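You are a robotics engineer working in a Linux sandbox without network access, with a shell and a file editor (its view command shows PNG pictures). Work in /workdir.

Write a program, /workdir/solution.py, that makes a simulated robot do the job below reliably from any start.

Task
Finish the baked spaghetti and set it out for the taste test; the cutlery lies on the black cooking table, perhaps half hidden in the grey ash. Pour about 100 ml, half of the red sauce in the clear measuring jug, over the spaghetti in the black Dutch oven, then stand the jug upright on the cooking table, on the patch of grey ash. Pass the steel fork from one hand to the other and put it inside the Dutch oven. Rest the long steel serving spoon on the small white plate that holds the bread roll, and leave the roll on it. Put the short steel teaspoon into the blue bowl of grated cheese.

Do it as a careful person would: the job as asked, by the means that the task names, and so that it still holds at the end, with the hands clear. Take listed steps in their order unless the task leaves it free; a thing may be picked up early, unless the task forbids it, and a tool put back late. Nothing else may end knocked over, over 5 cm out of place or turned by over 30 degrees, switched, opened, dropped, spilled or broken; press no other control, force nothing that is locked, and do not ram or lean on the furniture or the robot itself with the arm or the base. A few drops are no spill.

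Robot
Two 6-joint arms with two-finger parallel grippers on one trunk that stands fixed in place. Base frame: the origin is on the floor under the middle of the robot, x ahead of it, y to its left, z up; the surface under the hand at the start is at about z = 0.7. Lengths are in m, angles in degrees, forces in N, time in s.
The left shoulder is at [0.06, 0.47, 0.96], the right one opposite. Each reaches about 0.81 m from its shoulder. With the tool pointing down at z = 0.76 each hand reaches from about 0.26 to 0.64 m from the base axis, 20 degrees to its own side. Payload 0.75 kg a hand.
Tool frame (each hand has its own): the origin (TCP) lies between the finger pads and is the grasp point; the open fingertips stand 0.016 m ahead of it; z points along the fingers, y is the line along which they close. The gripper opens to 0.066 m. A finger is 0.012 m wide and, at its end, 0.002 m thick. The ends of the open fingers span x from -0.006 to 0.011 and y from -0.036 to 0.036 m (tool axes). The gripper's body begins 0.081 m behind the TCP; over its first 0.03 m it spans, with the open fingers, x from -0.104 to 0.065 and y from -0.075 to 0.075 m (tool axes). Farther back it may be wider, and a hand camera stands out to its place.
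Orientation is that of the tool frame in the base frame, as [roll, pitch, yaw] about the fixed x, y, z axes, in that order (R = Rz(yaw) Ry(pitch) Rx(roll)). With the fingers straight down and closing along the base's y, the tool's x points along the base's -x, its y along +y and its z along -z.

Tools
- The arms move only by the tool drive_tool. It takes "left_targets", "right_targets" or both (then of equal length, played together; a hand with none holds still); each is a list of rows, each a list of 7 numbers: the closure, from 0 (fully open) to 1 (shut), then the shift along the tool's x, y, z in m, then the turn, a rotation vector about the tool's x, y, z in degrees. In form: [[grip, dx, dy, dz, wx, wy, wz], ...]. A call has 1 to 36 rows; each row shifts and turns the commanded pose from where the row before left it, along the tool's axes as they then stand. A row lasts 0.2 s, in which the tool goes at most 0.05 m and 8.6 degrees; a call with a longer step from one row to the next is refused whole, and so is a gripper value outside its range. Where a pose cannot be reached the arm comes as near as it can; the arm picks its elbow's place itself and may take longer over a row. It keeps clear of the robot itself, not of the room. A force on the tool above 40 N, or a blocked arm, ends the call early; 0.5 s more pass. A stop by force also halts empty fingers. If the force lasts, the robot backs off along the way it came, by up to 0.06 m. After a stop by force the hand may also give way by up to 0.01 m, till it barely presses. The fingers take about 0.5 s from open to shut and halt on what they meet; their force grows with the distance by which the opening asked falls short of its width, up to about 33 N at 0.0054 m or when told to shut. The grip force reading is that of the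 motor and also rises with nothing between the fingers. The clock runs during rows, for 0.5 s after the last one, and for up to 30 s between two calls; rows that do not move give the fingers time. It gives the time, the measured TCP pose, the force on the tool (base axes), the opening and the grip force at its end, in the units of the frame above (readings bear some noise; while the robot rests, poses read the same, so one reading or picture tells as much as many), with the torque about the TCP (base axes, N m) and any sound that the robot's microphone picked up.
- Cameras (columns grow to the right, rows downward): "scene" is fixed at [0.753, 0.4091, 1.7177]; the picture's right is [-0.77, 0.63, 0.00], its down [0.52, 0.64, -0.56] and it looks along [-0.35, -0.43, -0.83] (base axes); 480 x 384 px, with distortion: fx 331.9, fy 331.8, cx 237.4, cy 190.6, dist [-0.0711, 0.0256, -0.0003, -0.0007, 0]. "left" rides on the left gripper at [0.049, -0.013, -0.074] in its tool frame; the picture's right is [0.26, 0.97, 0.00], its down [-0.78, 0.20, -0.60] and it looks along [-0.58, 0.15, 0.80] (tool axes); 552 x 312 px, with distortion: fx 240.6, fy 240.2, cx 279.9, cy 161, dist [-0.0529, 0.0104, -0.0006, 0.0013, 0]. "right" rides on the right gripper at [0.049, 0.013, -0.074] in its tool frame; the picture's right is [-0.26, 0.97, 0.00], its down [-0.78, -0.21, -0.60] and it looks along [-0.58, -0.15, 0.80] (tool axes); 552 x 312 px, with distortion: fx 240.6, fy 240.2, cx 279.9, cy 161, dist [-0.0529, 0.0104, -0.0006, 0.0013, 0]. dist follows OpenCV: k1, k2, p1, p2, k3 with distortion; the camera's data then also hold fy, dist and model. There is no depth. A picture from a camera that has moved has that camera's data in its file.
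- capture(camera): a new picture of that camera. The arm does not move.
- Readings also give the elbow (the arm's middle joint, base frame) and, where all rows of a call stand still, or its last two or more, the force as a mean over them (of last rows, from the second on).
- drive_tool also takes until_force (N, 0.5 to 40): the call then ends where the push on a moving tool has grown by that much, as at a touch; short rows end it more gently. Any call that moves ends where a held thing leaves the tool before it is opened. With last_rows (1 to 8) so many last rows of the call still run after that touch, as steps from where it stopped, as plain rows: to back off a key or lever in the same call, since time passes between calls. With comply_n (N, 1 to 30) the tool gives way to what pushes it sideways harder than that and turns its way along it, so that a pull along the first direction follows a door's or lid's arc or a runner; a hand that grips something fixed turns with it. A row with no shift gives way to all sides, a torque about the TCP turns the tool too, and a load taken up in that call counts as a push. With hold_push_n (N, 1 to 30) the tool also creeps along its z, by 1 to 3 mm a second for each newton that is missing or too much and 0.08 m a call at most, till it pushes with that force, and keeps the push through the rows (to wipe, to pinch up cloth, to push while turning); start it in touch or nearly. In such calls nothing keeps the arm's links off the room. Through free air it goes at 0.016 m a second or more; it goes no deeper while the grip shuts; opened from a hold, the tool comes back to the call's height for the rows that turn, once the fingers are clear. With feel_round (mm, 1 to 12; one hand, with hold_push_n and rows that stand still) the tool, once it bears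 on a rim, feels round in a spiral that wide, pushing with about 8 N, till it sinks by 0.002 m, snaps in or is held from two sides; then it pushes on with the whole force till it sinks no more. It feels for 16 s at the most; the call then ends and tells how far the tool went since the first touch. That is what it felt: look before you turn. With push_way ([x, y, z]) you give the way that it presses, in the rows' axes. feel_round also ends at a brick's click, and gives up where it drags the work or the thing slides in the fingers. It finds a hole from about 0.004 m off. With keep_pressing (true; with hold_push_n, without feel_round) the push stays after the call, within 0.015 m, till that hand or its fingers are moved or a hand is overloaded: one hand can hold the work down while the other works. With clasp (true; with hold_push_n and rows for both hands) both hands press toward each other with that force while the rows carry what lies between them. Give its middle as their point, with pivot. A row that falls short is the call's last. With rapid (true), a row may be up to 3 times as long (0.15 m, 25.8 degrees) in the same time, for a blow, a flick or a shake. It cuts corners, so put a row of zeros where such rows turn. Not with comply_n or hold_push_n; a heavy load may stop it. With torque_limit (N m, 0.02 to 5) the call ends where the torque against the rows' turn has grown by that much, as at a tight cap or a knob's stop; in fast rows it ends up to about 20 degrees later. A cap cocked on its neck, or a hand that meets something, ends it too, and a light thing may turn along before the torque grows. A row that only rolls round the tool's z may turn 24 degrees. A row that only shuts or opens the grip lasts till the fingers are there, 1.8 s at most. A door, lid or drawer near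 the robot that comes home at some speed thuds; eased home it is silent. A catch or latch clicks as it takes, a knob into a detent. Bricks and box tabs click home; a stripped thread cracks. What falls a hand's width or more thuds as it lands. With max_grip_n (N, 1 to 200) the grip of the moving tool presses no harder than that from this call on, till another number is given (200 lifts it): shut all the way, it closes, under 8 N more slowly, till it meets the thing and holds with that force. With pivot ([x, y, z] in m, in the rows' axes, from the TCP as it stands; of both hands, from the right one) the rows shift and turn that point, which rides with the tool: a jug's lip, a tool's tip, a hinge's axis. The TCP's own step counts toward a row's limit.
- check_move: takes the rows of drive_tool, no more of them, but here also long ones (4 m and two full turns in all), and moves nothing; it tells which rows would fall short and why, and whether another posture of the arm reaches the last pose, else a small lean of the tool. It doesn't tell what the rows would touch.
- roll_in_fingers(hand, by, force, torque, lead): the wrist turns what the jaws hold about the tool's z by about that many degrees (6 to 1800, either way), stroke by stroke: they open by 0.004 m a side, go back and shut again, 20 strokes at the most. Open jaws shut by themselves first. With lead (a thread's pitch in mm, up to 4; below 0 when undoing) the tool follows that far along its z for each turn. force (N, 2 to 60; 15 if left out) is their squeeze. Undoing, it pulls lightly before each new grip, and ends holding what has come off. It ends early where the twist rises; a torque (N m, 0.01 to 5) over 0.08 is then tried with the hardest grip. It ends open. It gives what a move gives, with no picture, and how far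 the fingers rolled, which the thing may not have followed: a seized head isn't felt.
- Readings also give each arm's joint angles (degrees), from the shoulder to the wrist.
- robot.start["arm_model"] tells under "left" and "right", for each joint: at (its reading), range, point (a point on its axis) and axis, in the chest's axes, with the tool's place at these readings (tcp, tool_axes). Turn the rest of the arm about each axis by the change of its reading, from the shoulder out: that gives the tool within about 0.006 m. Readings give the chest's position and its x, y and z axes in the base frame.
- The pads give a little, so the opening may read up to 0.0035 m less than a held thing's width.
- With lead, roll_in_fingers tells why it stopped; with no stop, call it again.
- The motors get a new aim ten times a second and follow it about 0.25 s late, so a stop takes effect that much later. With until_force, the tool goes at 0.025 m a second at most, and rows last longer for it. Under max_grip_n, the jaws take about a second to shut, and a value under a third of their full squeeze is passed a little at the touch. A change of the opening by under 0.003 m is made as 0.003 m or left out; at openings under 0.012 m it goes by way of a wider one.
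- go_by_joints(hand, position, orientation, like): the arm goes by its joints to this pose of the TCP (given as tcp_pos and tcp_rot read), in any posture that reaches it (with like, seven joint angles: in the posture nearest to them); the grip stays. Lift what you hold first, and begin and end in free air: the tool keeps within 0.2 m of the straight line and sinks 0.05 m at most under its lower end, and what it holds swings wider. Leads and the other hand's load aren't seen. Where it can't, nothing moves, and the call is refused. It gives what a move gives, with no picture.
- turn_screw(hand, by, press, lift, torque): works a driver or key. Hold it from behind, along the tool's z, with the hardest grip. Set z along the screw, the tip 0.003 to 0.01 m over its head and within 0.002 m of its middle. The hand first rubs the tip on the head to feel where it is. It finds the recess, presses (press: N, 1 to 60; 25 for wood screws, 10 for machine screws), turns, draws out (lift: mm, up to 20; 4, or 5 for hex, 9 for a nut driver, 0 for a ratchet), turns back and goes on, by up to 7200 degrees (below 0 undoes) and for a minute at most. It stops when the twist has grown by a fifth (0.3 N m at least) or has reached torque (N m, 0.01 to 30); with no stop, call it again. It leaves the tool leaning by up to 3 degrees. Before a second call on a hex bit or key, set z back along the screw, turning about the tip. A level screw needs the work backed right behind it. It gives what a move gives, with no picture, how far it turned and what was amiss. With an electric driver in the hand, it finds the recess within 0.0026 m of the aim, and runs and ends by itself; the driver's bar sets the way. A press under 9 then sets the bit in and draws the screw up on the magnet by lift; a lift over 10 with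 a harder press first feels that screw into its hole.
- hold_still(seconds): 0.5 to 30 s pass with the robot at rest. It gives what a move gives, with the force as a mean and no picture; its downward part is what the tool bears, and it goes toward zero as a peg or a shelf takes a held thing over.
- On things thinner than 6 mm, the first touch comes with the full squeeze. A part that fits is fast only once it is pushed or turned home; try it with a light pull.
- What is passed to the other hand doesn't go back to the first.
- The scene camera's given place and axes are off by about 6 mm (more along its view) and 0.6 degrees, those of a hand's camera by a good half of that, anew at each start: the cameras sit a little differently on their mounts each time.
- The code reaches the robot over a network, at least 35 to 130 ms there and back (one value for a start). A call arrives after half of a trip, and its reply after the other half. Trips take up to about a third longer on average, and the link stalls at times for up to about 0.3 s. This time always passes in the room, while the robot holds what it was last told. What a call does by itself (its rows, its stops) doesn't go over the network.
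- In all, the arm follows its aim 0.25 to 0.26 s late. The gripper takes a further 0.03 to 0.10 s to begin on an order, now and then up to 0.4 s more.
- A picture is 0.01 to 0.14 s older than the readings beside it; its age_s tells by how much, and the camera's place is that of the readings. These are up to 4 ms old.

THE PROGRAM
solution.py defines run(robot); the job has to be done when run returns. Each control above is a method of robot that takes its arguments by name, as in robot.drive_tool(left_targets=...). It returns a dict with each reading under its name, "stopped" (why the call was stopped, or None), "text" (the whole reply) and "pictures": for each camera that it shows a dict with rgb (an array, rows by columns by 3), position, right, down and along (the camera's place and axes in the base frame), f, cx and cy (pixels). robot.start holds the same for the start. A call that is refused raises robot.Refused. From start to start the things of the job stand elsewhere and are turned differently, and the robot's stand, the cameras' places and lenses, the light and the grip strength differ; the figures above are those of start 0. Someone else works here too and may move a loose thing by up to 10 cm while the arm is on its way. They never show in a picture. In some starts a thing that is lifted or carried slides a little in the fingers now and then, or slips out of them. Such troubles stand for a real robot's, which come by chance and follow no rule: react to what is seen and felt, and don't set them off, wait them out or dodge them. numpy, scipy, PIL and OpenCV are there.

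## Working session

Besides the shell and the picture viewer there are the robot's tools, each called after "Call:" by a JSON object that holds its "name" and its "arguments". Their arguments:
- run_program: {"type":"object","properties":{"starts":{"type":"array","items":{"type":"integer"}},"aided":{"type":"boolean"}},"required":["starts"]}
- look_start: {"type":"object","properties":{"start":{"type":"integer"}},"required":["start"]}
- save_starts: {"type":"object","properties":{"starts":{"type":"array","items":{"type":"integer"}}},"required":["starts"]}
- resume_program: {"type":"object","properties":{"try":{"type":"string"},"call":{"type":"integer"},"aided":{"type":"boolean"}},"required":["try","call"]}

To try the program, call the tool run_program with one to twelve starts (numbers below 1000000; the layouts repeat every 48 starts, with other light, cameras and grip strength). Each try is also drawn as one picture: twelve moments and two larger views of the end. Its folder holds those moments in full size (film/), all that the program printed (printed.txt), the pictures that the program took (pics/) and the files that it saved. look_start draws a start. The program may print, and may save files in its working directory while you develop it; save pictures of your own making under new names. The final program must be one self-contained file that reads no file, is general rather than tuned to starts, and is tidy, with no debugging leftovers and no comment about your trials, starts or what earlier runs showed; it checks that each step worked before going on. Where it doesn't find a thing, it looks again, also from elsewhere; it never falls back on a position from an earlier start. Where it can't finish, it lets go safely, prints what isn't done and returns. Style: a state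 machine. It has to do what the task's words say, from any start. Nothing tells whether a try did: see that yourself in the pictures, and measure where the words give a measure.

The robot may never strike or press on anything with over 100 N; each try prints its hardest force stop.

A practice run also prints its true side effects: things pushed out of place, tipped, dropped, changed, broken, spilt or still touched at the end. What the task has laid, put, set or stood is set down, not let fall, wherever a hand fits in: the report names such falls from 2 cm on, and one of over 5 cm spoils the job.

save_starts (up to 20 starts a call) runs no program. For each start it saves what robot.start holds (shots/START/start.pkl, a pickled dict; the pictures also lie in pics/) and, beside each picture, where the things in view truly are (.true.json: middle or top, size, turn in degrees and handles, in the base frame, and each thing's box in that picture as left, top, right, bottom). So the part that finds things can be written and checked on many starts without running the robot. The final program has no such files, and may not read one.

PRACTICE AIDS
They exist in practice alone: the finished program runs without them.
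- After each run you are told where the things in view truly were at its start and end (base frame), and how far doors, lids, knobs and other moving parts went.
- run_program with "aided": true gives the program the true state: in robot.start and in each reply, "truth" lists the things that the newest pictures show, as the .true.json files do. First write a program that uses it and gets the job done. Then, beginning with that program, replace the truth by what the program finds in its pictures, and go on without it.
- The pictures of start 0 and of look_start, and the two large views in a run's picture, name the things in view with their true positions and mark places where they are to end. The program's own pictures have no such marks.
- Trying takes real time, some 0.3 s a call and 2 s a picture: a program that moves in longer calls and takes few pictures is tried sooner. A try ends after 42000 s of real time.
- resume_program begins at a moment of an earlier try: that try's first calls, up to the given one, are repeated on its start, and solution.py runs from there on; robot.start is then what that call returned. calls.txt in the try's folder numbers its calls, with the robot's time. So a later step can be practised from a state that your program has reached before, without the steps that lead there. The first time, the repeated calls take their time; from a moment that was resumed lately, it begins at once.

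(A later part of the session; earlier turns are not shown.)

Call:
{"name": "run_program", "arguments": {"starts": [240,244,247,251,253,258,262,266,271,275,281,284], "aided": false}}

```text
start 240: the program ran to its end; ended at 425 s after 190 calls; force stops 0; side effects: none; picture: runs/037_start240/film.png
truly, at the start (base frame, m): measuring jug middle [0.263, -0.01, 0.772], turned -81.0 degrees; dutch oven middle [0.361, -0.349, 0.777], turned -74.0 degrees; cooking table coal spot top [0.4, 0.18, 0.7], turned -90.0 degrees; fork middle [0.284, 0.351, 0.711], turned -3.0 degrees; serving spoon middle [0.362, 0.163, 0.711], turned 14.0 degrees; bread plate middle [0.48, 0.0, 0.71], turned -90.0 degrees; teaspoon middle [0.28, 0.265, 0.707], turned 0.0 degrees; parmesan bowl middle [0.511, 0.356, 0.728], turned -50.0 degrees; cheesy meatball middle [0.332, -0.217, 0.799]; plain meatball middle [0.3, -0.227, 0.791]; cheesy meatball middle [0.276, -0.257, 0.801]; baked spaghetti serving middle [0.336, -0.24, 0.769]; cheesy meatball middle [0.25, -0.279, 0.792]; baked spaghetti serving middle [0.288, -0.26, 0.768]; baked spaghetti serving middle [0.394, -0.243, 0.767]; bread roll middle [0.48, 0.0, 0.73]
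truly, at the end (base frame, m): measuring jug middle [0.474, 0.146, 0.772], turned -29.0 degrees; dutch oven middle [0.361, -0.349, 0.777], turned -74.0 degrees; cooking table coal spot top [0.4, 0.18, 0.7], turned -90.0 degrees; fork middle [0.359, -0.36, 0.797], turned -178.0 degrees; serving spoon middle [0.44, -0.054, 0.72], turned 96.0 degrees; bread plate middle [0.48, 0.0, 0.71], turned -90.0 degrees; teaspoon middle [0.528, 0.329, 0.75], turned 119.0 degrees; parmesan bowl middle [0.511, 0.356, 0.728], turned -50.0 degrees; cheesy meatball middle [0.324, -0.46, 0.787]; cheesy meatball middle [0.241, -0.396, 0.786]; plain meatball middle [0.391, -0.468, 0.787]; baked spaghetti serving middle [0.325, -0.449, 0.766]; wire bail middle [0.453, -0.326, 0.835], turned to -0.0 degrees (shut 0.0, open 90.0); baked spaghetti serving middle [0.33, -0.38, 0.769]; baked spaghetti serving middle [0.259, -0.382, 0.768]; baked spaghetti serving middle [0.392, -0.386, 0.767]
truly, parts that move: wire bail turns from 0 (shut) to 90 (open) degrees: -0 at the start, -0 to -0 on the way, -0 at the end
The job is done.

start 244: the program ran to its end; ended at 360 s after 164 calls; force stops 0; side effects: none; picture: runs/037_start244/film.png
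truly, at the start (base frame, m): measuring jug middle [0.365, -0.03, 0.772], turned 180.0 degrees; dutch oven middle [0.498, -0.305, 0.777], turned 13.0 degrees; cooking table coal spot top [0.5, 0.18, 0.7], turned -90.0 degrees; fork middle [0.401, 0.329, 0.711], turned 3.0 degrees; serving spoon middle [0.42, 0.143, 0.711], turned -4.0 degrees; bread plate middle [0.58, 0.0, 0.71], turned -90.0 degrees; teaspoon middle [0.39, 0.227, 0.707], turned -2.0 degrees; parmesan bowl middle [0.585, 0.333, 0.728], turned -60.0 degrees; wire bail middle [0.478, -0.212, 0.835], turned to -0.0 degrees (shut 0.0, open 90.0); baked spaghetti serving middle [0.422, -0.223, 0.769]; baked spaghetti serving middle [0.393, -0.268, 0.767]; baked spaghetti serving middle [0.47, -0.199, 0.768]; cheesy meatball middle [0.365, -0.329, 0.799]; cheesy meatball middle [0.526, -0.181, 0.79]; baked spaghetti serving middle [0.467, -0.273, 0.77]; baked spaghetti serving middle [0.388, -0.326, 0.769]
truly, at the end (base frame, m): measuring jug middle [0.515, 0.22, 0.772], turned -150.0 degrees; dutch oven middle [0.498, -0.305, 0.777], turned 13.0 degrees; cooking table coal spot top [0.5, 0.18, 0.7], turned -90.0 degrees; fork middle [0.491, -0.313, 0.798], turned -179.0 degrees; serving spoon middle [0.535, -0.018, 0.726], turned -45.0 degrees; bread plate middle [0.58, 0.0, 0.71], turned -90.0 degrees; teaspoon middle [0.57, 0.36, 0.749], turned -59.0 degrees; parmesan bowl middle [0.585, 0.333, 0.728], turned -60.0 degrees; cheesy meatball middle [0.402, -0.386, 0.801]; plain meatball middle [0.373, -0.36, 0.791]; cheesy meatball middle [0.365, -0.329, 0.799]; cheesy meatball middle [0.423, -0.413, 0.792]; baked spaghetti serving middle [0.406, -0.374, 0.768]; baked spaghetti serving middle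 [0.388, -0.326, 0.769]; baked spaghetti serving middle [0.456, -0.406, 0.765]; baked spaghetti serving middle [0.465, -0.336, 0.771]
truly, parts that move: wire bail turns from 0 (shut) to 90 (open) degrees: -0 at the start, -0 to -0 on the way, -0 at the end
The job is done.

start 247: the program ran to its end; ended at 499 s after 216 calls; force stops 0; side effects: none; picture: runs/037_start247/film.png
truly, at the start (base frame, m): measuring jug middle [0.315, -0.03, 0.772], turned 180.0 degrees; dutch oven middle [0.415, -0.359, 0.777], turned -13.0 degrees; cooking table coal spot top [0.45, 0.18, 0.7], turned -90.0 degrees; fork middle [0.33, 0.214, 0.711], turned -180.0 degrees; serving spoon middle [0.41, 0.11, 0.711], turned 0.0 degrees; bread plate middle [0.53, 0.0, 0.71], turned -90.0 degrees; teaspoon middle [0.389, 0.309, 0.707], turned -51.0 degrees; parmesan bowl middle [0.531, 0.289, 0.728], turned 88.0 degrees; wire bail middle [0.438, -0.267, 0.835], turned to -0.0 degrees (shut 0.0, open 90.0); baked spaghetti serving middle [0.382, -0.252, 0.769]; cheesy meatball middle [0.285, -0.322, 0.799]; baked spaghetti serving middle [0.337, -0.28, 0.767]; baked spaghetti serving middle [0.436, -0.252, 0.768]; plain meatball middle [0.279, -0.354, 0.791]; baked spaghetti serving middle [0.307, -0.329, 0.769]; cheesy meatball middle [0.495, -0.26, 0.79]
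truly, at the end (base frame, m): measuring jug middle [0.473, 0.183, 0.772], turned -2.0 degrees; dutch oven middle [0.415, -0.359, 0.777], turned -13.0 degrees; cooking table coal spot top [0.45, 0.18, 0.7], turned -90.0 degrees; fork middle [0.408, -0.343, 0.799], turned -83.0 degrees; serving spoon middle [0.504, -0.04, 0.726], turned 120.0 degrees; bread plate middle [0.53, 0.0, 0.71], turned -90.0 degrees; teaspoon middle [0.547, 0.256, 0.751], turned 120.0 degrees; parmesan bowl middle [0.531, 0.289, 0.728], turned 88.0 degrees; cheesy meatball middle [0.294, -0.39, 0.801]; cheesy meatball middle [0.3, -0.424, 0.792]; plain meatball middle [0.279, -0.354, 0.791]; cheesy meatball middle [0.285, -0.322, 0.799]; cheesy meatball middle [0.399, -0.487, 0.786]; baked spaghetti serving middle [0.334, -0.432, 0.765]; baked spaghetti serving middle [0.302, -0.381, 0.768]; baked spaghetti serving middle [0.373, -0.372, 0.771]
truly, parts that move: wire bail turns from 0 (shut) to 90 (open) degrees: -0 at the start, -0 to -0 on the way, -0 at the end
The job is done.

start 251: the program ran to its end; ended at 465 s after 198 calls; force stops 0; side effects: none; picture: runs/037_start251/film.png
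truly, at the start (base frame, m): measuring jug middle [0.315, -0.03, 0.772], turned 180.0 degrees; dutch oven middle [0.42, -0.336, 0.777], turned 20.0 degrees; cooking table coal spot top [0.45, 0.18, 0.7], turned -90.0 degrees; fork middle [0.359, 0.349, 0.711], turned -162.0 degrees; serving spoon middle [0.442, 0.151, 0.711], turned 171.0 degrees; bread plate middle [0.53, 0.0, 0.71], turned -90.0 degrees; teaspoon middle [0.418, 0.273, 0.707], turned 3.0 degrees; parmesan bowl middle [0.592, 0.355, 0.728], turned 148.0 degrees; wire bail middle [0.39, -0.245, 0.835], turned to -0.0 degrees (shut 0.0, open 90.0); cheesy meatball middle [0.435, -0.21, 0.79]; baked spaghetti serving middle [0.381, -0.234, 0.768]; baked spaghetti serving middle [0.335, -0.263, 0.769]; baked spaghetti serving middle [0.445, -0.229, 0.763]; baked spaghetti serving middle [0.312, -0.311, 0.767]; baked spaghetti serving middle [0.386, -0.307, 0.77]; cheesy meatball middle [0.291, -0.374, 0.799]
truly, at the end (base frame, m): measuring jug middle [0.483, 0.224, 0.772], turned -136.0 degrees; dutch oven middle [0.42, -0.336, 0.777], turned 20.0 degrees; cooking table coal spot top [0.45, 0.18, 0.7], turned -90.0 degrees; fork middle [0.415, -0.336, 0.798], turned -179.0 degrees; serving spoon middle [0.504, -0.04, 0.726], turned 121.0 degrees; bread plate middle [0.53, 0.0, 0.71], turned -90.0 degrees; teaspoon middle [0.565, 0.375, 0.75], turned -51.0 degrees; parmesan bowl middle [0.592, 0.355, 0.728], turned 148.0 degrees; cheesy meatball middle [0.334, -0.427, 0.801]; cheesy meatball middle [0.291, -0.374, 0.799]; plain meatball middle [0.302, -0.405, 0.791]; cheesy meatball middle [0.357, -0.452, 0.792]; baked spaghetti serving middle [0.336, -0.414, 0.768]; baked spaghetti serving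 middle [0.313, -0.369, 0.769]; baked spaghetti serving middle [0.39, -0.441, 0.765]; wire bail middle [0.39, -0.245, 0.835], turned to -0.0 degrees (shut 0.0, open 90.0)
truly, parts that move: wire bail turns from 0 (shut) to 90 (open) degrees: -0 at the start, -0 to -0 on the way, -0 at the end
MAKE_ROOM: the serving spoon is not where it was
The job is done.

start 253: the program ran to its end; ended at 432 s after 191 calls; force stops 1, the hardest at 40 N; side effects: none; picture: runs/037_start253/film.png
truly, at the start (base frame, m): measuring jug middle [0.275, -0.004, 0.772], turned 79.0 degrees; dutch oven middle [0.39, -0.323, 0.777], turned -83.0 degrees; cooking table coal spot top [0.4, 0.18, 0.7], turned -90.0 degrees; fork middle [0.31, 0.341, 0.711], turned -162.0 degrees; serving spoon middle [0.322, 0.164, 0.711], turned -176.0 degrees; bread plate middle [0.48, 0.0, 0.71], turned -90.0 degrees; teaspoon middle [0.274, 0.248, 0.707], turned 13.0 degrees; parmesan bowl middle [0.542, 0.242, 0.728], turned -113.0 degrees; cheesy meatball middle [0.32, -0.219, 0.801]; cheesy meatball middle [0.381, -0.188, 0.799]; plain meatball middle [0.349, -0.193, 0.791]; cheesy meatball middle [0.291, -0.236, 0.792]; baked spaghetti serving middle [0.332, -0.224, 0.768]; baked spaghetti serving middle [0.382, -0.211, 0.769]; baked spaghetti serving middle [0.294, -0.27, 0.765]; baked spaghetti serving middle [0.439, -0.223, 0.767]
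truly, at the end (base frame, m): measuring jug middle [0.413, 0.154, 0.772], turned 180.0 degrees; dutch oven middle [0.39, -0.323, 0.777], turned -83.0 degrees; cooking table coal spot top [0.4, 0.18, 0.7], turned -90.0 degrees; fork middle [0.387, -0.32, 0.796], turned 180.0 degrees; serving spoon middle [0.464, -0.044, 0.726], turned 135.0 degrees; bread plate middle [0.48, 0.0, 0.71], turned -90.0 degrees; teaspoon middle [0.52, 0.265, 0.75], turned -47.0 degrees; parmesan bowl middle [0.542, 0.242, 0.728], turned -113.0 degrees; cheesy meatball middle [0.336, -0.427, 0.787]; cheesy meatball middle [0.264, -0.351, 0.786]; plain meatball middle [0.401, -0.446, 0.787]; baked spaghetti serving middle [0.339, -0.416, 0.766]; baked spaghetti serving middle [0.284, -0.34, 0.768]; baked spaghetti serving middle [0.354, -0.349, 0.77]; wire bail middle [0.485, -0.314, 0.835], turned to -0.0 degrees (shut 0.0, open 90.0); baked spaghetti serving middle [0.428, -0.425, 0.765]
truly, parts that move: wire bail turns from 0 (shut) to 90 (open) degrees: -0 at the start, -0 to -0 on the way, -0 at the end
TAKE_JUG: the right arm was stopped in row 3 (right hand): the force on the tool passed its limit at 40 N (the readings are from after the stop); the commanded pose is now the measured one
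The job is done.

start 258: the program ran to its end; ended at 481 s after 237 calls; force stops 0; side effects: none; picture: runs/037_start258/film.png
truly, at the start (base frame, m): measuring jug middle [0.315, -0.03, 0.772], turned 180.0 degrees; dutch oven middle [0.429, -0.272, 0.777], turned 1.0 degrees; cooking table coal spot top [0.45, 0.18, 0.7], turned -90.0 degrees; fork middle [0.376, 0.368, 0.711], turned -18.0 degrees; serving spoon middle [0.41, 0.11, 0.711], turned 0.0 degrees; bread plate middle [0.53, 0.0, 0.71], turned -90.0 degrees; teaspoon middle [0.34, 0.238, 0.707], turned 60.0 degrees; parmesan bowl middle [0.472, 0.215, 0.728], turned -81.0 degrees; wire bail middle [0.429, -0.177, 0.835], turned to -0.0 degrees (shut 0.0, open 90.0); baked spaghetti serving middle [0.372, -0.176, 0.769]; baked spaghetti serving middle [0.424, -0.163, 0.768]; cheesy meatball middle [0.483, -0.157, 0.79]; cheesy meatball middle [0.294, -0.268, 0.799]; baked spaghetti serving middle [0.334, -0.214, 0.767]; baked spaghetti serving middle [0.406, -0.234, 0.77]; baked spaghetti serving middle [0.317, -0.269, 0.769]
truly, at the end (base frame, m): measuring jug middle [0.349, 0.169, 0.772], turned -121.0 degrees; dutch oven middle [0.429, -0.272, 0.777], turned 1.0 degrees; cooking table coal spot top [0.45, 0.18, 0.7], turned -90.0 degrees; fork middle [0.415, -0.279, 0.799], turned 179.0 degrees; serving spoon middle [0.517, -0.054, 0.724], turned 133.0 degrees; bread plate middle [0.53, 0.0, 0.71], turned -90.0 degrees; teaspoon middle [0.465, 0.187, 0.745], turned 72.0 degrees; parmesan bowl middle [0.472, 0.215, 0.728], turned -81.0 degrees; cheesy meatball middle [0.319, -0.331, 0.801]; cheesy meatball middle [0.333, -0.362, 0.792]; plain meatball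 middle [0.296, -0.3, 0.791]; cheesy meatball middle [0.294, -0.268, 0.799]; cheesy meatball middle [0.445, -0.4, 0.786]; baked spaghetti serving middle [0.367, -0.362, 0.765]; baked spaghetti serving middle [0.325, -0.32, 0.768]; baked spaghetti serving middle [0.435, -0.379, 0.768]
truly, parts that move: wire bail turns from 0 (shut) to 90 (open) degrees: -0 at the start, -0 to -0 on the way, -0 at the end
MAKE_ROOM: the teaspoon is not where it was
MAKE_ROOM: the teaspoon has slipped out of the left hand
LAY_CUTLERY: the left hand did not get hold of the teaspoon
The job is done.

start 262: the program ran to its end; ended at 364 s after 169 calls; force stops 0; side effects: none; picture: runs/037_start262/film.png
truly, at the start (base frame, m): measuring jug middle [0.328, 0.005, 0.772], turned -165.0 degrees; dutch oven middle [0.465, -0.347, 0.777], turned 37.0 degrees; cooking table coal spot top [0.45, 0.18, 0.7], turned -90.0 degrees; fork middle [0.378, 0.354, 0.711], turned 150.0 degrees; serving spoon middle [0.4, 0.142, 0.711], turned -175.0 degrees; bread plate middle [0.53, 0.0, 0.71], turned -90.0 degrees; teaspoon middle [0.344, 0.217, 0.707], turned -3.0 degrees; parmesan bowl middle [0.561, 0.362, 0.728], turned 82.0 degrees; wire bail middle [0.409, -0.27, 0.835], turned to -0.0 degrees (shut 0.0, open 90.0); cheesy meatball middle [0.441, -0.222, 0.79]; baked spaghetti serving middle [0.396, -0.262, 0.768]; baked spaghetti serving middle [0.362, -0.303, 0.769]; baked spaghetti serving middle [0.456, -0.237, 0.763]; bread roll middle [0.53, 0.0, 0.73]; baked spaghetti serving middle [0.354, -0.356, 0.767]; baked spaghetti serving middle [0.424, -0.33, 0.77]
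truly, at the end (base frame, m): measuring jug middle [0.506, 0.213, 0.772], turned 90.0 degrees; dutch oven middle [0.465, -0.347, 0.777], turned 37.0 degrees; cooking table coal spot top [0.45, 0.18, 0.7], turned -90.0 degrees; fork middle [0.455, -0.345, 0.798], turned -178.0 degrees; serving spoon middle [0.514, -0.044, 0.726], turned 134.0 degrees; bread plate middle [0.53, 0.0, 0.71], turned -90.0 degrees; teaspoon middle [0.577, 0.333, 0.75], turned 120.0 degrees; parmesan bowl middle [0.561, 0.362, 0.728], turned 82.0 degrees; cheesy meatball middle [0.353, -0.423, 0.799]; plain meatball middle [0.374, -0.448, 0.791]; cheesy meatball middle [0.41, -0.46, 0.801]; cheesy meatball middle [0.441, -0.477, 0.792]; baked spaghetti serving middle [0.373, -0.411, 0.769]; wire bail middle [0.409, -0.27, 0.835], turned to -0.0 degrees (shut 0.0, open 90.0); baked spaghetti serving middle [0.409, -0.447, 0.768]; baked spaghetti serving middle [0.354, -0.356, 0.767]
truly, parts that move: wire bail turns from 0 (shut) to 90 (open) degrees: -0 at the start, -0 to -0 on the way, -0 at the end
The job is done.

start 266: the program ran to its end; ended at 454 s after 207 calls; force stops 0; side effects: none; picture: runs/037_start266/film.png
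truly, at the start (base frame, m): measuring jug middle [0.365, -0.03, 0.772], turned 180.0 degrees; dutch oven middle [0.489, -0.358, 0.777], turned 179.0 degrees; cooking table coal spot top [0.5, 0.18, 0.7], turned -90.0 degrees; fork middle [0.401, 0.356, 0.711], turned -24.0 degrees; serving spoon middle [0.46, 0.11, 0.711], turned 0.0 degrees; bread plate middle [0.58, 0.0, 0.71], turned -90.0 degrees; teaspoon middle [0.414, 0.21, 0.707], turned -17.0 degrees; parmesan bowl middle [0.6, 0.28, 0.728], turned 51.0 degrees; cheesy meatball middle [0.393, -0.291, 0.787]; cheesy meatball middle [0.478, -0.23, 0.786]; baked spaghetti serving middle [0.403, -0.296, 0.766]; plain meatball middle [0.366, -0.353, 0.787]; baked spaghetti serving middle [0.487, -0.251, 0.768]; baked spaghetti serving middle [0.468, -0.319, 0.77]; bread roll middle [0.58, 0.0, 0.73]; baked spaghetti serving middle [0.383, -0.382, 0.765]
truly, at the end (base frame, m): measuring jug middle [0.52, 0.2, 0.772], turned -30.0 degrees; dutch oven middle [0.489, -0.358, 0.777], turned 179.0 degrees; cooking table coal spot top [0.5, 0.18, 0.7], turned -90.0 degrees; fork middle [0.475, -0.369, 0.798], turned 177.0 degrees; serving spoon middle [0.532, -0.004, 0.726], turned -60.0 degrees; bread plate middle [0.58, 0.0, 0.71], turned -90.0 degrees; teaspoon middle [0.609, 0.249, 0.749], turned 104.0 degrees; parmesan bowl middle [0.6, 0.28, 0.728], turned 51.0 degrees; wire bail middle [0.485, -0.453, 0.835], turned to -0.0 degrees (shut 0.0, open 90.0); cheesy meatball middle [0.431, -0.471, 0.79]; plain meatball middle [0.366, -0.353, 0.787]; baked spaghetti serving middle [0.383, -0.382, 0.765]; baked spaghetti serving middle [0.428, -0.45, 0.763]; cheesy meatball middle [0.393, -0.291, 0.787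]; baked spaghetti serving middle [0.446, -0.377, 0.767]; baked spaghetti serving middle [0.49, -0.468, 0.768]
truly, parts that move: wire bail turns from 0 (shut) to 90 (open) degrees: -0 at the start, -0 to -0 on the way, -0 at the end
POUR: the jug has slipped out of the right hand
The job is done.

start 271: the program ran to its end; ended at 517 s after 235 calls; force stops 0; side effects: none; picture: runs/037_start271/film.png
truly, at the start (base frame, m): measuring jug middle [0.39, -0.008, 0.772], turned 8.0 degrees; dutch oven middle [0.505, -0.353, 0.777], turned -128.0 degrees; cooking table coal spot top [0.5, 0.18, 0.7], turned -90.0 degrees; fork middle [0.426, 0.35, 0.711], turned 171.0 degrees; serving spoon middle [0.46, 0.11, 0.711], turned 0.0 degrees; bread plate middle [0.58, 0.0, 0.71], turned -90.0 degrees; teaspoon middle [0.373, 0.237, 0.707], turned 130.0 degrees; parmesan bowl middle [0.646, 0.269, 0.728], turned 66.0 degrees; cheesy meatball middle [0.496, -0.222, 0.792]; cheesy meatball middle [0.396, -0.284, 0.786]; cheesy meatball middle [0.529, -0.23, 0.801]; baked spaghetti serving middle [0.475, -0.248, 0.765]; baked spaghetti serving middle [0.418, -0.29, 0.768]; plain meatball middle [0.568, -0.232, 0.791]; baked spaghetti serving middle [0.534, -0.242, 0.768]; cheesy meatball middle [0.594, -0.252, 0.799]
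truly, at the end (base frame, m): measuring jug middle [0.493, 0.226, 0.772], turned -28.0 degrees; dutch oven middle [0.505, -0.353, 0.777], turned -128.0 degrees; cooking table coal spot top [0.5, 0.18, 0.7], turned -90.0 degrees; fork middle [0.498, -0.346, 0.798], turned 177.0 degrees; serving spoon middle [0.532, -0.005, 0.726], turned -60.0 degrees; bread plate middle [0.58, 0.0, 0.71], turned -90.0 degrees; teaspoon middle [0.622, 0.294, 0.75], turned -43.0 degrees; parmesan bowl middle [0.646, 0.269, 0.728], turned 66.0 degrees; cheesy meatball middle [0.393, -0.389, 0.787]; plain meatball middle [0.426, -0.448, 0.787]; baked spaghetti serving middle [0.403, -0.383, 0.766]; cheesy meatball middle [0.396, -0.284, 0.786]; baked spaghetti serving middle [0.46, -0.451, 0.765]; baked spaghetti serving middle [0.462, -0.346, 0.769]; wire bail middle [0.578, -0.414, 0.835], turned to -0.0 degrees (shut 0.0, open 90.0); baked spaghetti serving middle [0.418, -0.29, 0.768]
truly, parts that move: wire bail turns from 0 (shut) to 90 (open) degrees: -0 at the start, -0 to -0 on the way, -0 at the end
The job is done.

start 275: the program ran to its end; ended at 596 s after 249 calls; force stops 0; side effects: none; picture: runs/037_start275/film.png
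truly, at the start (base frame, m): measuring jug middle [0.315, -0.03, 0.772], turned 180.0 degrees; dutch oven middle [0.462, -0.335, 0.777], turned 71.0 degrees; cooking table coal spot top [0.45, 0.18, 0.7], turned -90.0 degrees; fork middle [0.322, 0.346, 0.711], turned 4.0 degrees; serving spoon middle [0.495, 0.143, 0.711], turned -175.0 degrees; bread plate middle [0.53, 0.0, 0.71], turned -90.0 degrees; teaspoon middle [0.391, 0.234, 0.707], turned 15.0 degrees; parmesan bowl middle [0.574, 0.301, 0.728], turned -56.0 degrees; wire bail middle [0.373, -0.301, 0.835], turned to -0.0 degrees (shut 0.0, open 90.0); cheesy meatball middle [0.373, -0.244, 0.79]; baked spaghetti serving middle [0.394, -0.248, 0.763]; baked spaghetti serving middle [0.358, -0.302, 0.768]; plain meatball middle [0.506, -0.22, 0.787]; baked spaghetti serving middle [0.473, -0.227, 0.765]; baked spaghetti serving middle [0.457, -0.287, 0.767]; baked spaghetti serving middle [0.352, -0.355, 0.769]
truly, at the end (base frame, m): measuring jug middle [0.447, 0.226, 0.772], turned 148.0 degrees; dutch oven middle [0.462, -0.335, 0.777], turned 71.0 degrees; cooking table coal spot top [0.45, 0.18, 0.7], turned -90.0 degrees; fork middle [0.452, -0.356, 0.794], turned 75.0 degrees; serving spoon middle [0.484, -0.043, 0.719], turned 134.0 degrees; bread plate middle [0.53, -0.004, 0.71], turned -96.0 degrees; teaspoon middle [0.551, 0.323, 0.749], turned -45.0 degrees; parmesan bowl middle [0.574, 0.301, 0.728], turned -56.0 degrees; wire bail middle [0.373, -0.301, 0.835], turned to -0.0 degrees (shut 0.0, open 90.0); cheesy meatball middle [0.411, -0.46, 0.8]; plain meatball middle [0.442, -0.47, 0.791]; baked spaghetti serving middle [0.375, -0.403, 0.767]; cheesy meatball middle [0.479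, -0.459, 0.801]; baked spaghetti serving middle [0.352, -0.355, 0.769]; baked spaghetti serving middle [0.42, -0.439, 0.769]; baked spaghetti serving middle [0.417, -0.343, 0.77]
truly, parts that move: wire bail turns from 0 (shut) to 90 (open) degrees: -0 at the start, -0 to -0 on the way, -0 at the end
MAKE_ROOM: the serving spoon is not where it was
LAY_CUTLERY: the plate is not where it was
LAY_CUTLERY: the plate is not where it was
LAY_CUTLERY: the plate is not where it was
LAY_CUTLERY: the plate is not where it was
The job is done.

start 281: the program ran to its end; ended at 456 s after 219 calls; force stops 0; side effects: none; picture: runs/037_start281/film.png
truly, at the start (base frame, m): measuring jug middle [0.349, -0.006, 0.772], turned 87.0 degrees; dutch oven middle [0.436, -0.39, 0.777], turned 23.0 degrees; cooking table coal spot top [0.45, 0.18, 0.7], turned -90.0 degrees; fork middle [0.355, 0.343, 0.711], turned 5.0 degrees; serving spoon middle [0.387, 0.139, 0.711], turned -175.0 degrees; bread plate middle [0.53, 0.0, 0.71], turned -90.0 degrees; teaspoon middle [0.4, 0.256, 0.707], turned 159.0 degrees; parmesan bowl middle [0.573, 0.328, 0.728], turned 83.0 degrees; wire bail middle [0.401, -0.301, 0.835], turned to -0.0 degrees (shut 0.0, open 90.0); cheesy meatball middle [0.443, -0.263, 0.79]; baked spaghetti serving middle [0.39, -0.29, 0.768]; baked spaghetti serving middle [0.347, -0.322, 0.769]; baked spaghetti serving middle [0.454, -0.281, 0.763]; baked spaghetti serving middle [0.4, -0.363, 0.77]; baked spaghetti serving middle [0.326, -0.372, 0.767]; baked spaghetti serving middle [0.468, -0.354, 0.767]
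truly, at the end (base frame, m): measuring jug middle [0.466, 0.232, 0.772], turned 92.0 degrees; dutch oven middle [0.436, -0.39, 0.777], turned 23.0 degrees; cooking table coal spot top [0.45, 0.18, 0.7], turned -90.0 degrees; fork middle [0.431, -0.392, 0.796], turned -177.0 degrees; serving spoon middle [0.49, -0.029, 0.726], turned 107.0 degrees; bread plate middle [0.53, 0.0, 0.71], turned -90.0 degrees; teaspoon middle [0.592, 0.298, 0.75], turned 118.0 degrees; parmesan bowl middle [0.573, 0.328, 0.728], turned 83.0 degrees; cheesy meatball middle [0.309, -0.436, 0.799]; cheesy meatball middle [0.356, -0.486, 0.801]; plain meatball middle [0.323, -0.466, 0.791]; cheesy meatball middle [0.381, -0.51, 0.792]; wire bail middle [0.401, -0.301, 0.835], turned to -0.0 degrees (shut 0.0, open 90.0); baked spaghetti serving middle [0.331, -0.429, 0.769]; baked spaghetti serving middle [0.357, -0.474, 0.768]; baked spaghetti serving middle [0.326, -0.372, 0.767]
truly, parts that move: wire bail turns from 0 (shut) to 90 (open) degrees: -0 at the start, -0 to -0 on the way, -0 at the end
LAY_CUTLERY: the plate is not where it was
The job is done.

start 284: the program ran to its end; ended at 460 s after 212 calls; force stops 0; side effects: none; picture: runs/037_start284/film.png
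truly, at the start (base frame, m): measuring jug middle [0.336, 0.019, 0.772], turned 3.0 degrees; dutch oven middle [0.47, -0.351, 0.777], turned 146.0 degrees; cooking table coal spot top [0.45, 0.18, 0.7], turned -90.0 degrees; fork middle [0.36, 0.33, 0.711], turned 0.0 degrees; serving spoon middle [0.401, 0.147, 0.711], turned 3.0 degrees; bread plate middle [0.53, 0.0, 0.71], turned -90.0 degrees; teaspoon middle [0.327, 0.286, 0.707], turned 179.0 degrees; parmesan bowl middle [0.59, 0.365, 0.728], turned -9.0 degrees; cheesy meatball middle [0.426, -0.242, 0.787]; plain meatball middle [0.37, -0.279, 0.787]; baked spaghetti serving middle [0.433, -0.252, 0.766]; cheesy meatball middle [0.531, -0.238, 0.786]; baked spaghetti serving middle [0.368, -0.313, 0.765]; baked spaghetti serving middle [0.474, -0.307, 0.77]; baked spaghetti serving middle [0.527, -0.26, 0.768]; baked spaghetti serving middle [0.423, -0.344, 0.767]
truly, at the end (base frame, m): measuring jug middle [0.507, 0.247, 0.772], turned 1.0 degrees; dutch oven middle [0.47, -0.351, 0.777], turned 146.0 degrees; cooking table coal spot top [0.45, 0.18, 0.7], turned -90.0 degrees; fork middle [0.479, -0.356, 0.797], turned -177.0 degrees; serving spoon middle [0.482, 0.012, 0.725], turned -75.0 degrees; bread plate middle [0.53, 0.0, 0.71], turned -90.0 degrees; teaspoon middle [0.569, 0.393, 0.75], turned -40.0 degrees; parmesan bowl middle [0.59, 0.365, 0.728], turned -8.0 degrees; wire bail middle [0.415, -0.429, 0.835], turned to -0.0 degrees (shut 0.0, open 90.0); cheesy meatball middle [0.36, -0.414, 0.79]; baked spaghetti serving middle [0.369, -0.395, 0.763]; baked spaghetti serving middle [0.411, -0.443, 0.768]; plain meatball middle [0.37, -0.279, 0.787]; baked spaghetti serving middle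 [0.461, -0.462, 0.769]; baked spaghetti serving middle [0.369, -0.313, 0.765]; baked spaghetti serving middle [0.423, -0.344, 0.767]
truly, parts that move: wire bail turns from 0 (shut) to 90 (open) degrees: -0 at the start, -0 to -0 on the way, -0 at the end
LAY_CUTLERY: the teaspoon is not where it was
The job is done.
```

```bash
cd /workdir; cmp solution.py dev/final_037.py && echo same; ls runs | tail -14; ls runs/037_start240 runs/037_start240/film; cat dev/t97.py; sed -n 1,60p dev/t95.py; cat dev/t98.py
```

```text
same
036_start236
036_start71
037_start240
037_start244
037_start247
037_start251
037_start253
037_start258
037_start262
037_start266
037_start271
037_start275
037_start281
037_start284
runs/037_start240:
calls.txt
film
film.png
pics
printed.txt
solution.py

runs/037_start240/film:
00_0s.png
01_20s.png
02_45s.png
03_92s.png
04_117s.png
05_154s.png
06_180s.png
07_215s.png
08_263s.png
09_328s.png
10_374s.png
11_425s.png
from t95 import *
def views_of(run,s):
    rb=FakeRobot(pickle.load(open(f'/workdir/shots/{s}/start.pkl','rb')))
    arms={n:Arm(rb,n) for n in('left','right')};V=[];M=TableMap(list(arms.values()))
    T={t['name']:t for f in glob.glob(f'/workdir/shots/{s}/pics/*.true.json') for t in (lambda j:j if isinstance(j,list) else j.get('things',j.get('truth')))(json.load(open(f)))}
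    cl=[]
    for n,r,h in (('dutch oven',.19,.16),('bread plate',.075,.06),('parmesan bowl',.06,.06),('measuring jug',.085,.15)):
        if n in T: cl.append(np.vstack([ring(r,0,16),ring(r,h,16)])+np.r_[T[n]['centre'][:2],.7])
    for f in sorted(glob.glob(f'/workdir/runs/{run}_start{s}/pics/*.json')):
        k,c=os.path.basename(f)[:-5].split('_')
        if c=='scene' or int(k)==0: continue
        p=json.load(open(f));p['rgb']=np.array(Image.open(f[:-4]+'png').convert('RGB'))
        a=arms[c];a.read=View(p).pose@inverse(a.mount)
        J=a.pose@inverse(POURING_GRIPS.poses[0]);t=np.degrees(np.arccos(J[2,2]));a.opening=.066
        pour=c=='right' and 22<t<62 and .83<J[2,3]<1.02 and np.linalg.norm(carry(J,Gauge.SPOUT[None])[0,:2]-T['dutch oven']['centre'][:2])<.22 and int(k)>40 and ((p['rgb'].astype(float)@[1,-2,1])>25).sum()>3000
        if pour: a.opening=.0475
        v=View(p,a);v.k=int(k);v.name=c;v.pour=pour;v.tilt=t
        if not pour: M.add(v,cl)
        v.colours={};V.append(v)
    return arms,V
class Disc(Gauge):
    SPREAD=np.r_[.003,.003,.03,np.radians([.01,.01,.01]),1.]
    def __init__(s,xy,z): s.T=shift(xy[0],xy[1],TABLE_Z);s.state=np.r_[0,0,z,0,0,0,0]
    def outline(s,view,state):
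        p=view.local(carry(s.T,ring(sauce_radius(state[2]),0,60)[:60]+state[:3]));sl=p[:,:2]/p[:,2:]
        c=sl[cv2.convexHull(sl.astype(np.float32),returnPoints=False)[:,0]]
        return c,unit(np.roll(c,-1,0)-c)@[[0,-1],[1,0]]
def level(V,xy,z):
    out=[]
    for v in V:
        if not v.located: continue
        c=np.r_[xy,TABLE_Z+z];u=v.project(ring(.055,0,16)+c)
        if (u.min(0)<5).any() or (u.max(0)>[v.width-5,v.height-5]).any() or v.local(c)[2]<.05: continue
        if unit(v.eye-c)[2]>.87: continue
        g=Disc(xy,z);st,n=g.fit([v],g.state);cc,_=g.outline(v,st);per=np.linalg.norm(cc-np.roll(cc,1,0),axis=1).sum()*v.K[0,0]
        if n/per>.6 and np.hypot(*st[:2])<.01: out.append(st[2])
    return out
if __name__=='__main__':
  for s in map(int,sys.argv[1:]):
    arms,V=views_of('034',s);ax=lambda t:np.array(t[:2])-.015*heading(t[2])[:2]
    P=[v for v in V if v.pour];g=Gauge(POURING_GRIPS.poses[0],200);out=[];ims=[]
    def show(v):
        im=bgr(v,1);c,_=g.outline(v,g.state);u=v.to_pixels(np.c_[c,np.ones(len(c))])
        cv2.polylines(im,[np.round(u*16).astype(np.int32)],True,(0,255,0),1,cv2.LINE_AA,4);im=im[:312,110:440].copy();cv2.putText(im,f'{s} {g.volume:.0f}ml',(3,14),0,.5,(0,255,255),1);ims.append(im)
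    out.append(round(g.volume) if g.read(P[:2],140) else -1);show(P[1])
    for v in P[2:]: out.append(round(g.volume) if g.read([v],140) else -1)
    show(P[-1]);cv2.imwrite(f'/tmp/g{s}.png',np.hstack(ims))
    E=level([v for v in V if v.k>P[-1].k],ax(END[s]),.018)
    print(s,[round(v.tilt) for v in P],'held:',out,'poured',out[0]-out[-1],f'({(out[0]-out[-1])/out[0]:.0%}) | end level mm',np.array(E)*1e3,
      round(Gauge.volume_under(np.array([.0,0,1]),np.median(E))) if E else '',flush=True)
# measures the sauce of an unlogged try from its pictures: standing jug before/after, and held jug over the oven
from lib import *
from PIL import Image
END={145:(.434,.183,178),150:(.524,.214,93),154:(.518,.275,119),159:(.31,.191,-148),164:(.456,.269,-31),168:(.47,.167,96),173:(.36,.247,180),177:(.512,.257,168),182:(.456,.198,-26),186:(.51,.158,-151),190:(.527,.285,118),195:(.491,.204,3)}
BEG={145:(.315,-.03,180),150:(.377,-.023,-173),154:(.366,.042,179),159:(.265,-.03,180),164:(.315,.02,180),168:(.315,-.08,180),173:(.315,.02,180),177:(.372,.006,102),182:(.315,-.03,180),186:(.385,-.014,-163),190:(.365,.02,180),195:(.315,-.03,180)}
def views_of(run,s):
    rb=FakeRobot(pickle.load(open(f'/workdir/shots/{s}/start.pkl','rb')))
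    arms={n:Arm(rb,n) for n in('left','right')};V=[];M=TableMap(list(arms.values()))
    for f in sorted(glob.glob(f'/workdir/runs/{run}_start{s}/pics/*.json')):
        k,c=os.path.basename(f)[:-5].split('_')
        if c=='scene' or int(k)==0: continue
        p=json.load(open(f));p['rgb']=np.array(Image.open(f[:-4]+'png').convert('RGB'))
        a=arms[c];a.read=View(p).pose@inverse(a.mount)
        v=View(p,a);v.k=int(k);v.name=c;M.add(v,[]);v.colours={};V.append(v)
    return arms,V
class Standing(Gauge):
    SPREAD=np.r_[.006,.006,.003,np.radians([.3,.3,.3]),500.]
def standing(v,xy,guess):
    T=shift(xy[0],xy[1],TABLE_Z);u=v.project(ring(.055,.02,16)@np.eye(3)+T[:3,3])
    if (u.min(0)<5).any() or (u.max(0)>[v.width-5,v.height-5]).any() or v.local(T[:3,3])[2]<.05: return None
    el=np.degrees(np.arcsin(unit(v.eye-T[:3,3])[2]))
    if el>62: return None
    g=Standing(inverse(T)@v.true_tool,guess)
    st,n=max((g.fit([v],np.r_[np.zeros(6),x]) for x in (70,150,230)),key=lambda f:f[1])
    c,_=g.outline(v,st);per=np.linalg.norm(c-np.roll(c,1,0),axis=1).sum()*v.K[0,0]
    return (st[-1],n/per,el,g,st) if n/per>.6 else None
if __name__=='__main__':
  for s in map(int,sys.argv[1:]):
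    arms,V=views_of('034',s)
    ax=lambda t:np.array(t[:2])-.015*heading(t[2])[:2]
    P=[]
    for v in V:
        J=v.true_tool@inverse(POURING_GRIPS.poses[0]);t=np.degrees(np.arccos(J[2,2]))
        if v.name=='right' and 22<t<62 and J[2,3]>.8 and (v.colour('sauce')>0).sum()>2500: P.append(v)
    g=Gauge(POURING_GRIPS.poses[0],200);out=[]
    if g.read(P[:2],140): out.append(round(g.volume))
    for v in P[2:]: out.append(round(g.volume) if g.read([v],140) else None)
    B=[r for v in V if v.k<P[0].k and (r:=standing(v,ax(BEG[s]),200))]
    E=[r for v in V if v.k>P[-1].k and (r:=standing(v,ax(END[s]),100))]
    print(s,'held:',out,'poured',out[0]-out[-1],'| standing before',[round(r[0]) for r in B],'after',[round(r[0]) for r in E],flush=True)
# montage of a try's pictures: t98.py RUN cam k0 k1 [step] [cols]
import sys,glob,cv2,numpy as np,os
run,cam,k0,k1=sys.argv[1:5];step=int(sys.argv[5]) if len(sys.argv)>5 else 1;cols=int(sys.argv[6]) if len(sys.argv)>6 else 4
I=[]
for f in [f for f in sorted(glob.glob(f'/workdir/runs/{run}/pics/*{cam}.png')) if int(k0)<=int(os.path.basename(f)[:3])<=int(k1)][::step]:
    im=cv2.imread(f);w=1560//cols;im=cv2.resize(im,(w,w*312//552),interpolation=cv2.INTER_AREA);cv2.putText(im,os.path.basename(f)[:-4],(3,14),0,.5,(0,255,255),1);I.append(im)
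while len(I)%cols: I.append(0*I[0])
cv2.imwrite('/workdir/dev/v.png',np.vstack([np.hstack(I[i:i+cols]) for i in range(0,len(I),cols)]))
```

Call:
{"name": "save_starts", "arguments": {"starts": [240,244,247,251,253,258,262,266,271,275,281,284]}}

```text
shots/240: start.pkl, pics/000_scene.true.json, pics/000_right.true.json, pics/000_left.true.json
shots/244: start.pkl, pics/000_scene.true.json, pics/000_right.true.json, pics/000_left.true.json
shots/247: start.pkl, pics/000_scene.true.json, pics/000_right.true.json, pics/000_left.true.json
shots/251: start.pkl, pics/000_scene.true.json, pics/000_right.true.json, pics/000_left.true.json
shots/253: start.pkl, pics/000_scene.true.json, pics/000_right.true.json, pics/000_left.true.json
shots/258: start.pkl, pics/000_scene.true.json, pics/000_right.true.json, pics/000_left.true.json
shots/262: start.pkl, pics/000_scene.true.json, pics/000_right.true.json, pics/000_left.true.json
shots/266: start.pkl, pics/000_scene.true.json, pics/000_right.true.json, pics/000_left.true.json
shots/271: start.pkl, pics/000_scene.true.json, pics/000_right.true.json, pics/000_left.true.json
shots/275: start.pkl, pics/000_scene.true.json, pics/000_right.true.json, pics/000_left.true.json
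shots/281: start.pkl, pics/000_scene.true.json, pics/000_right.true.json, pics/000_left.true.json
shots/284: start.pkl, pics/000_scene.true.json, pics/000_right.true.json, pics/000_left.true.json
```

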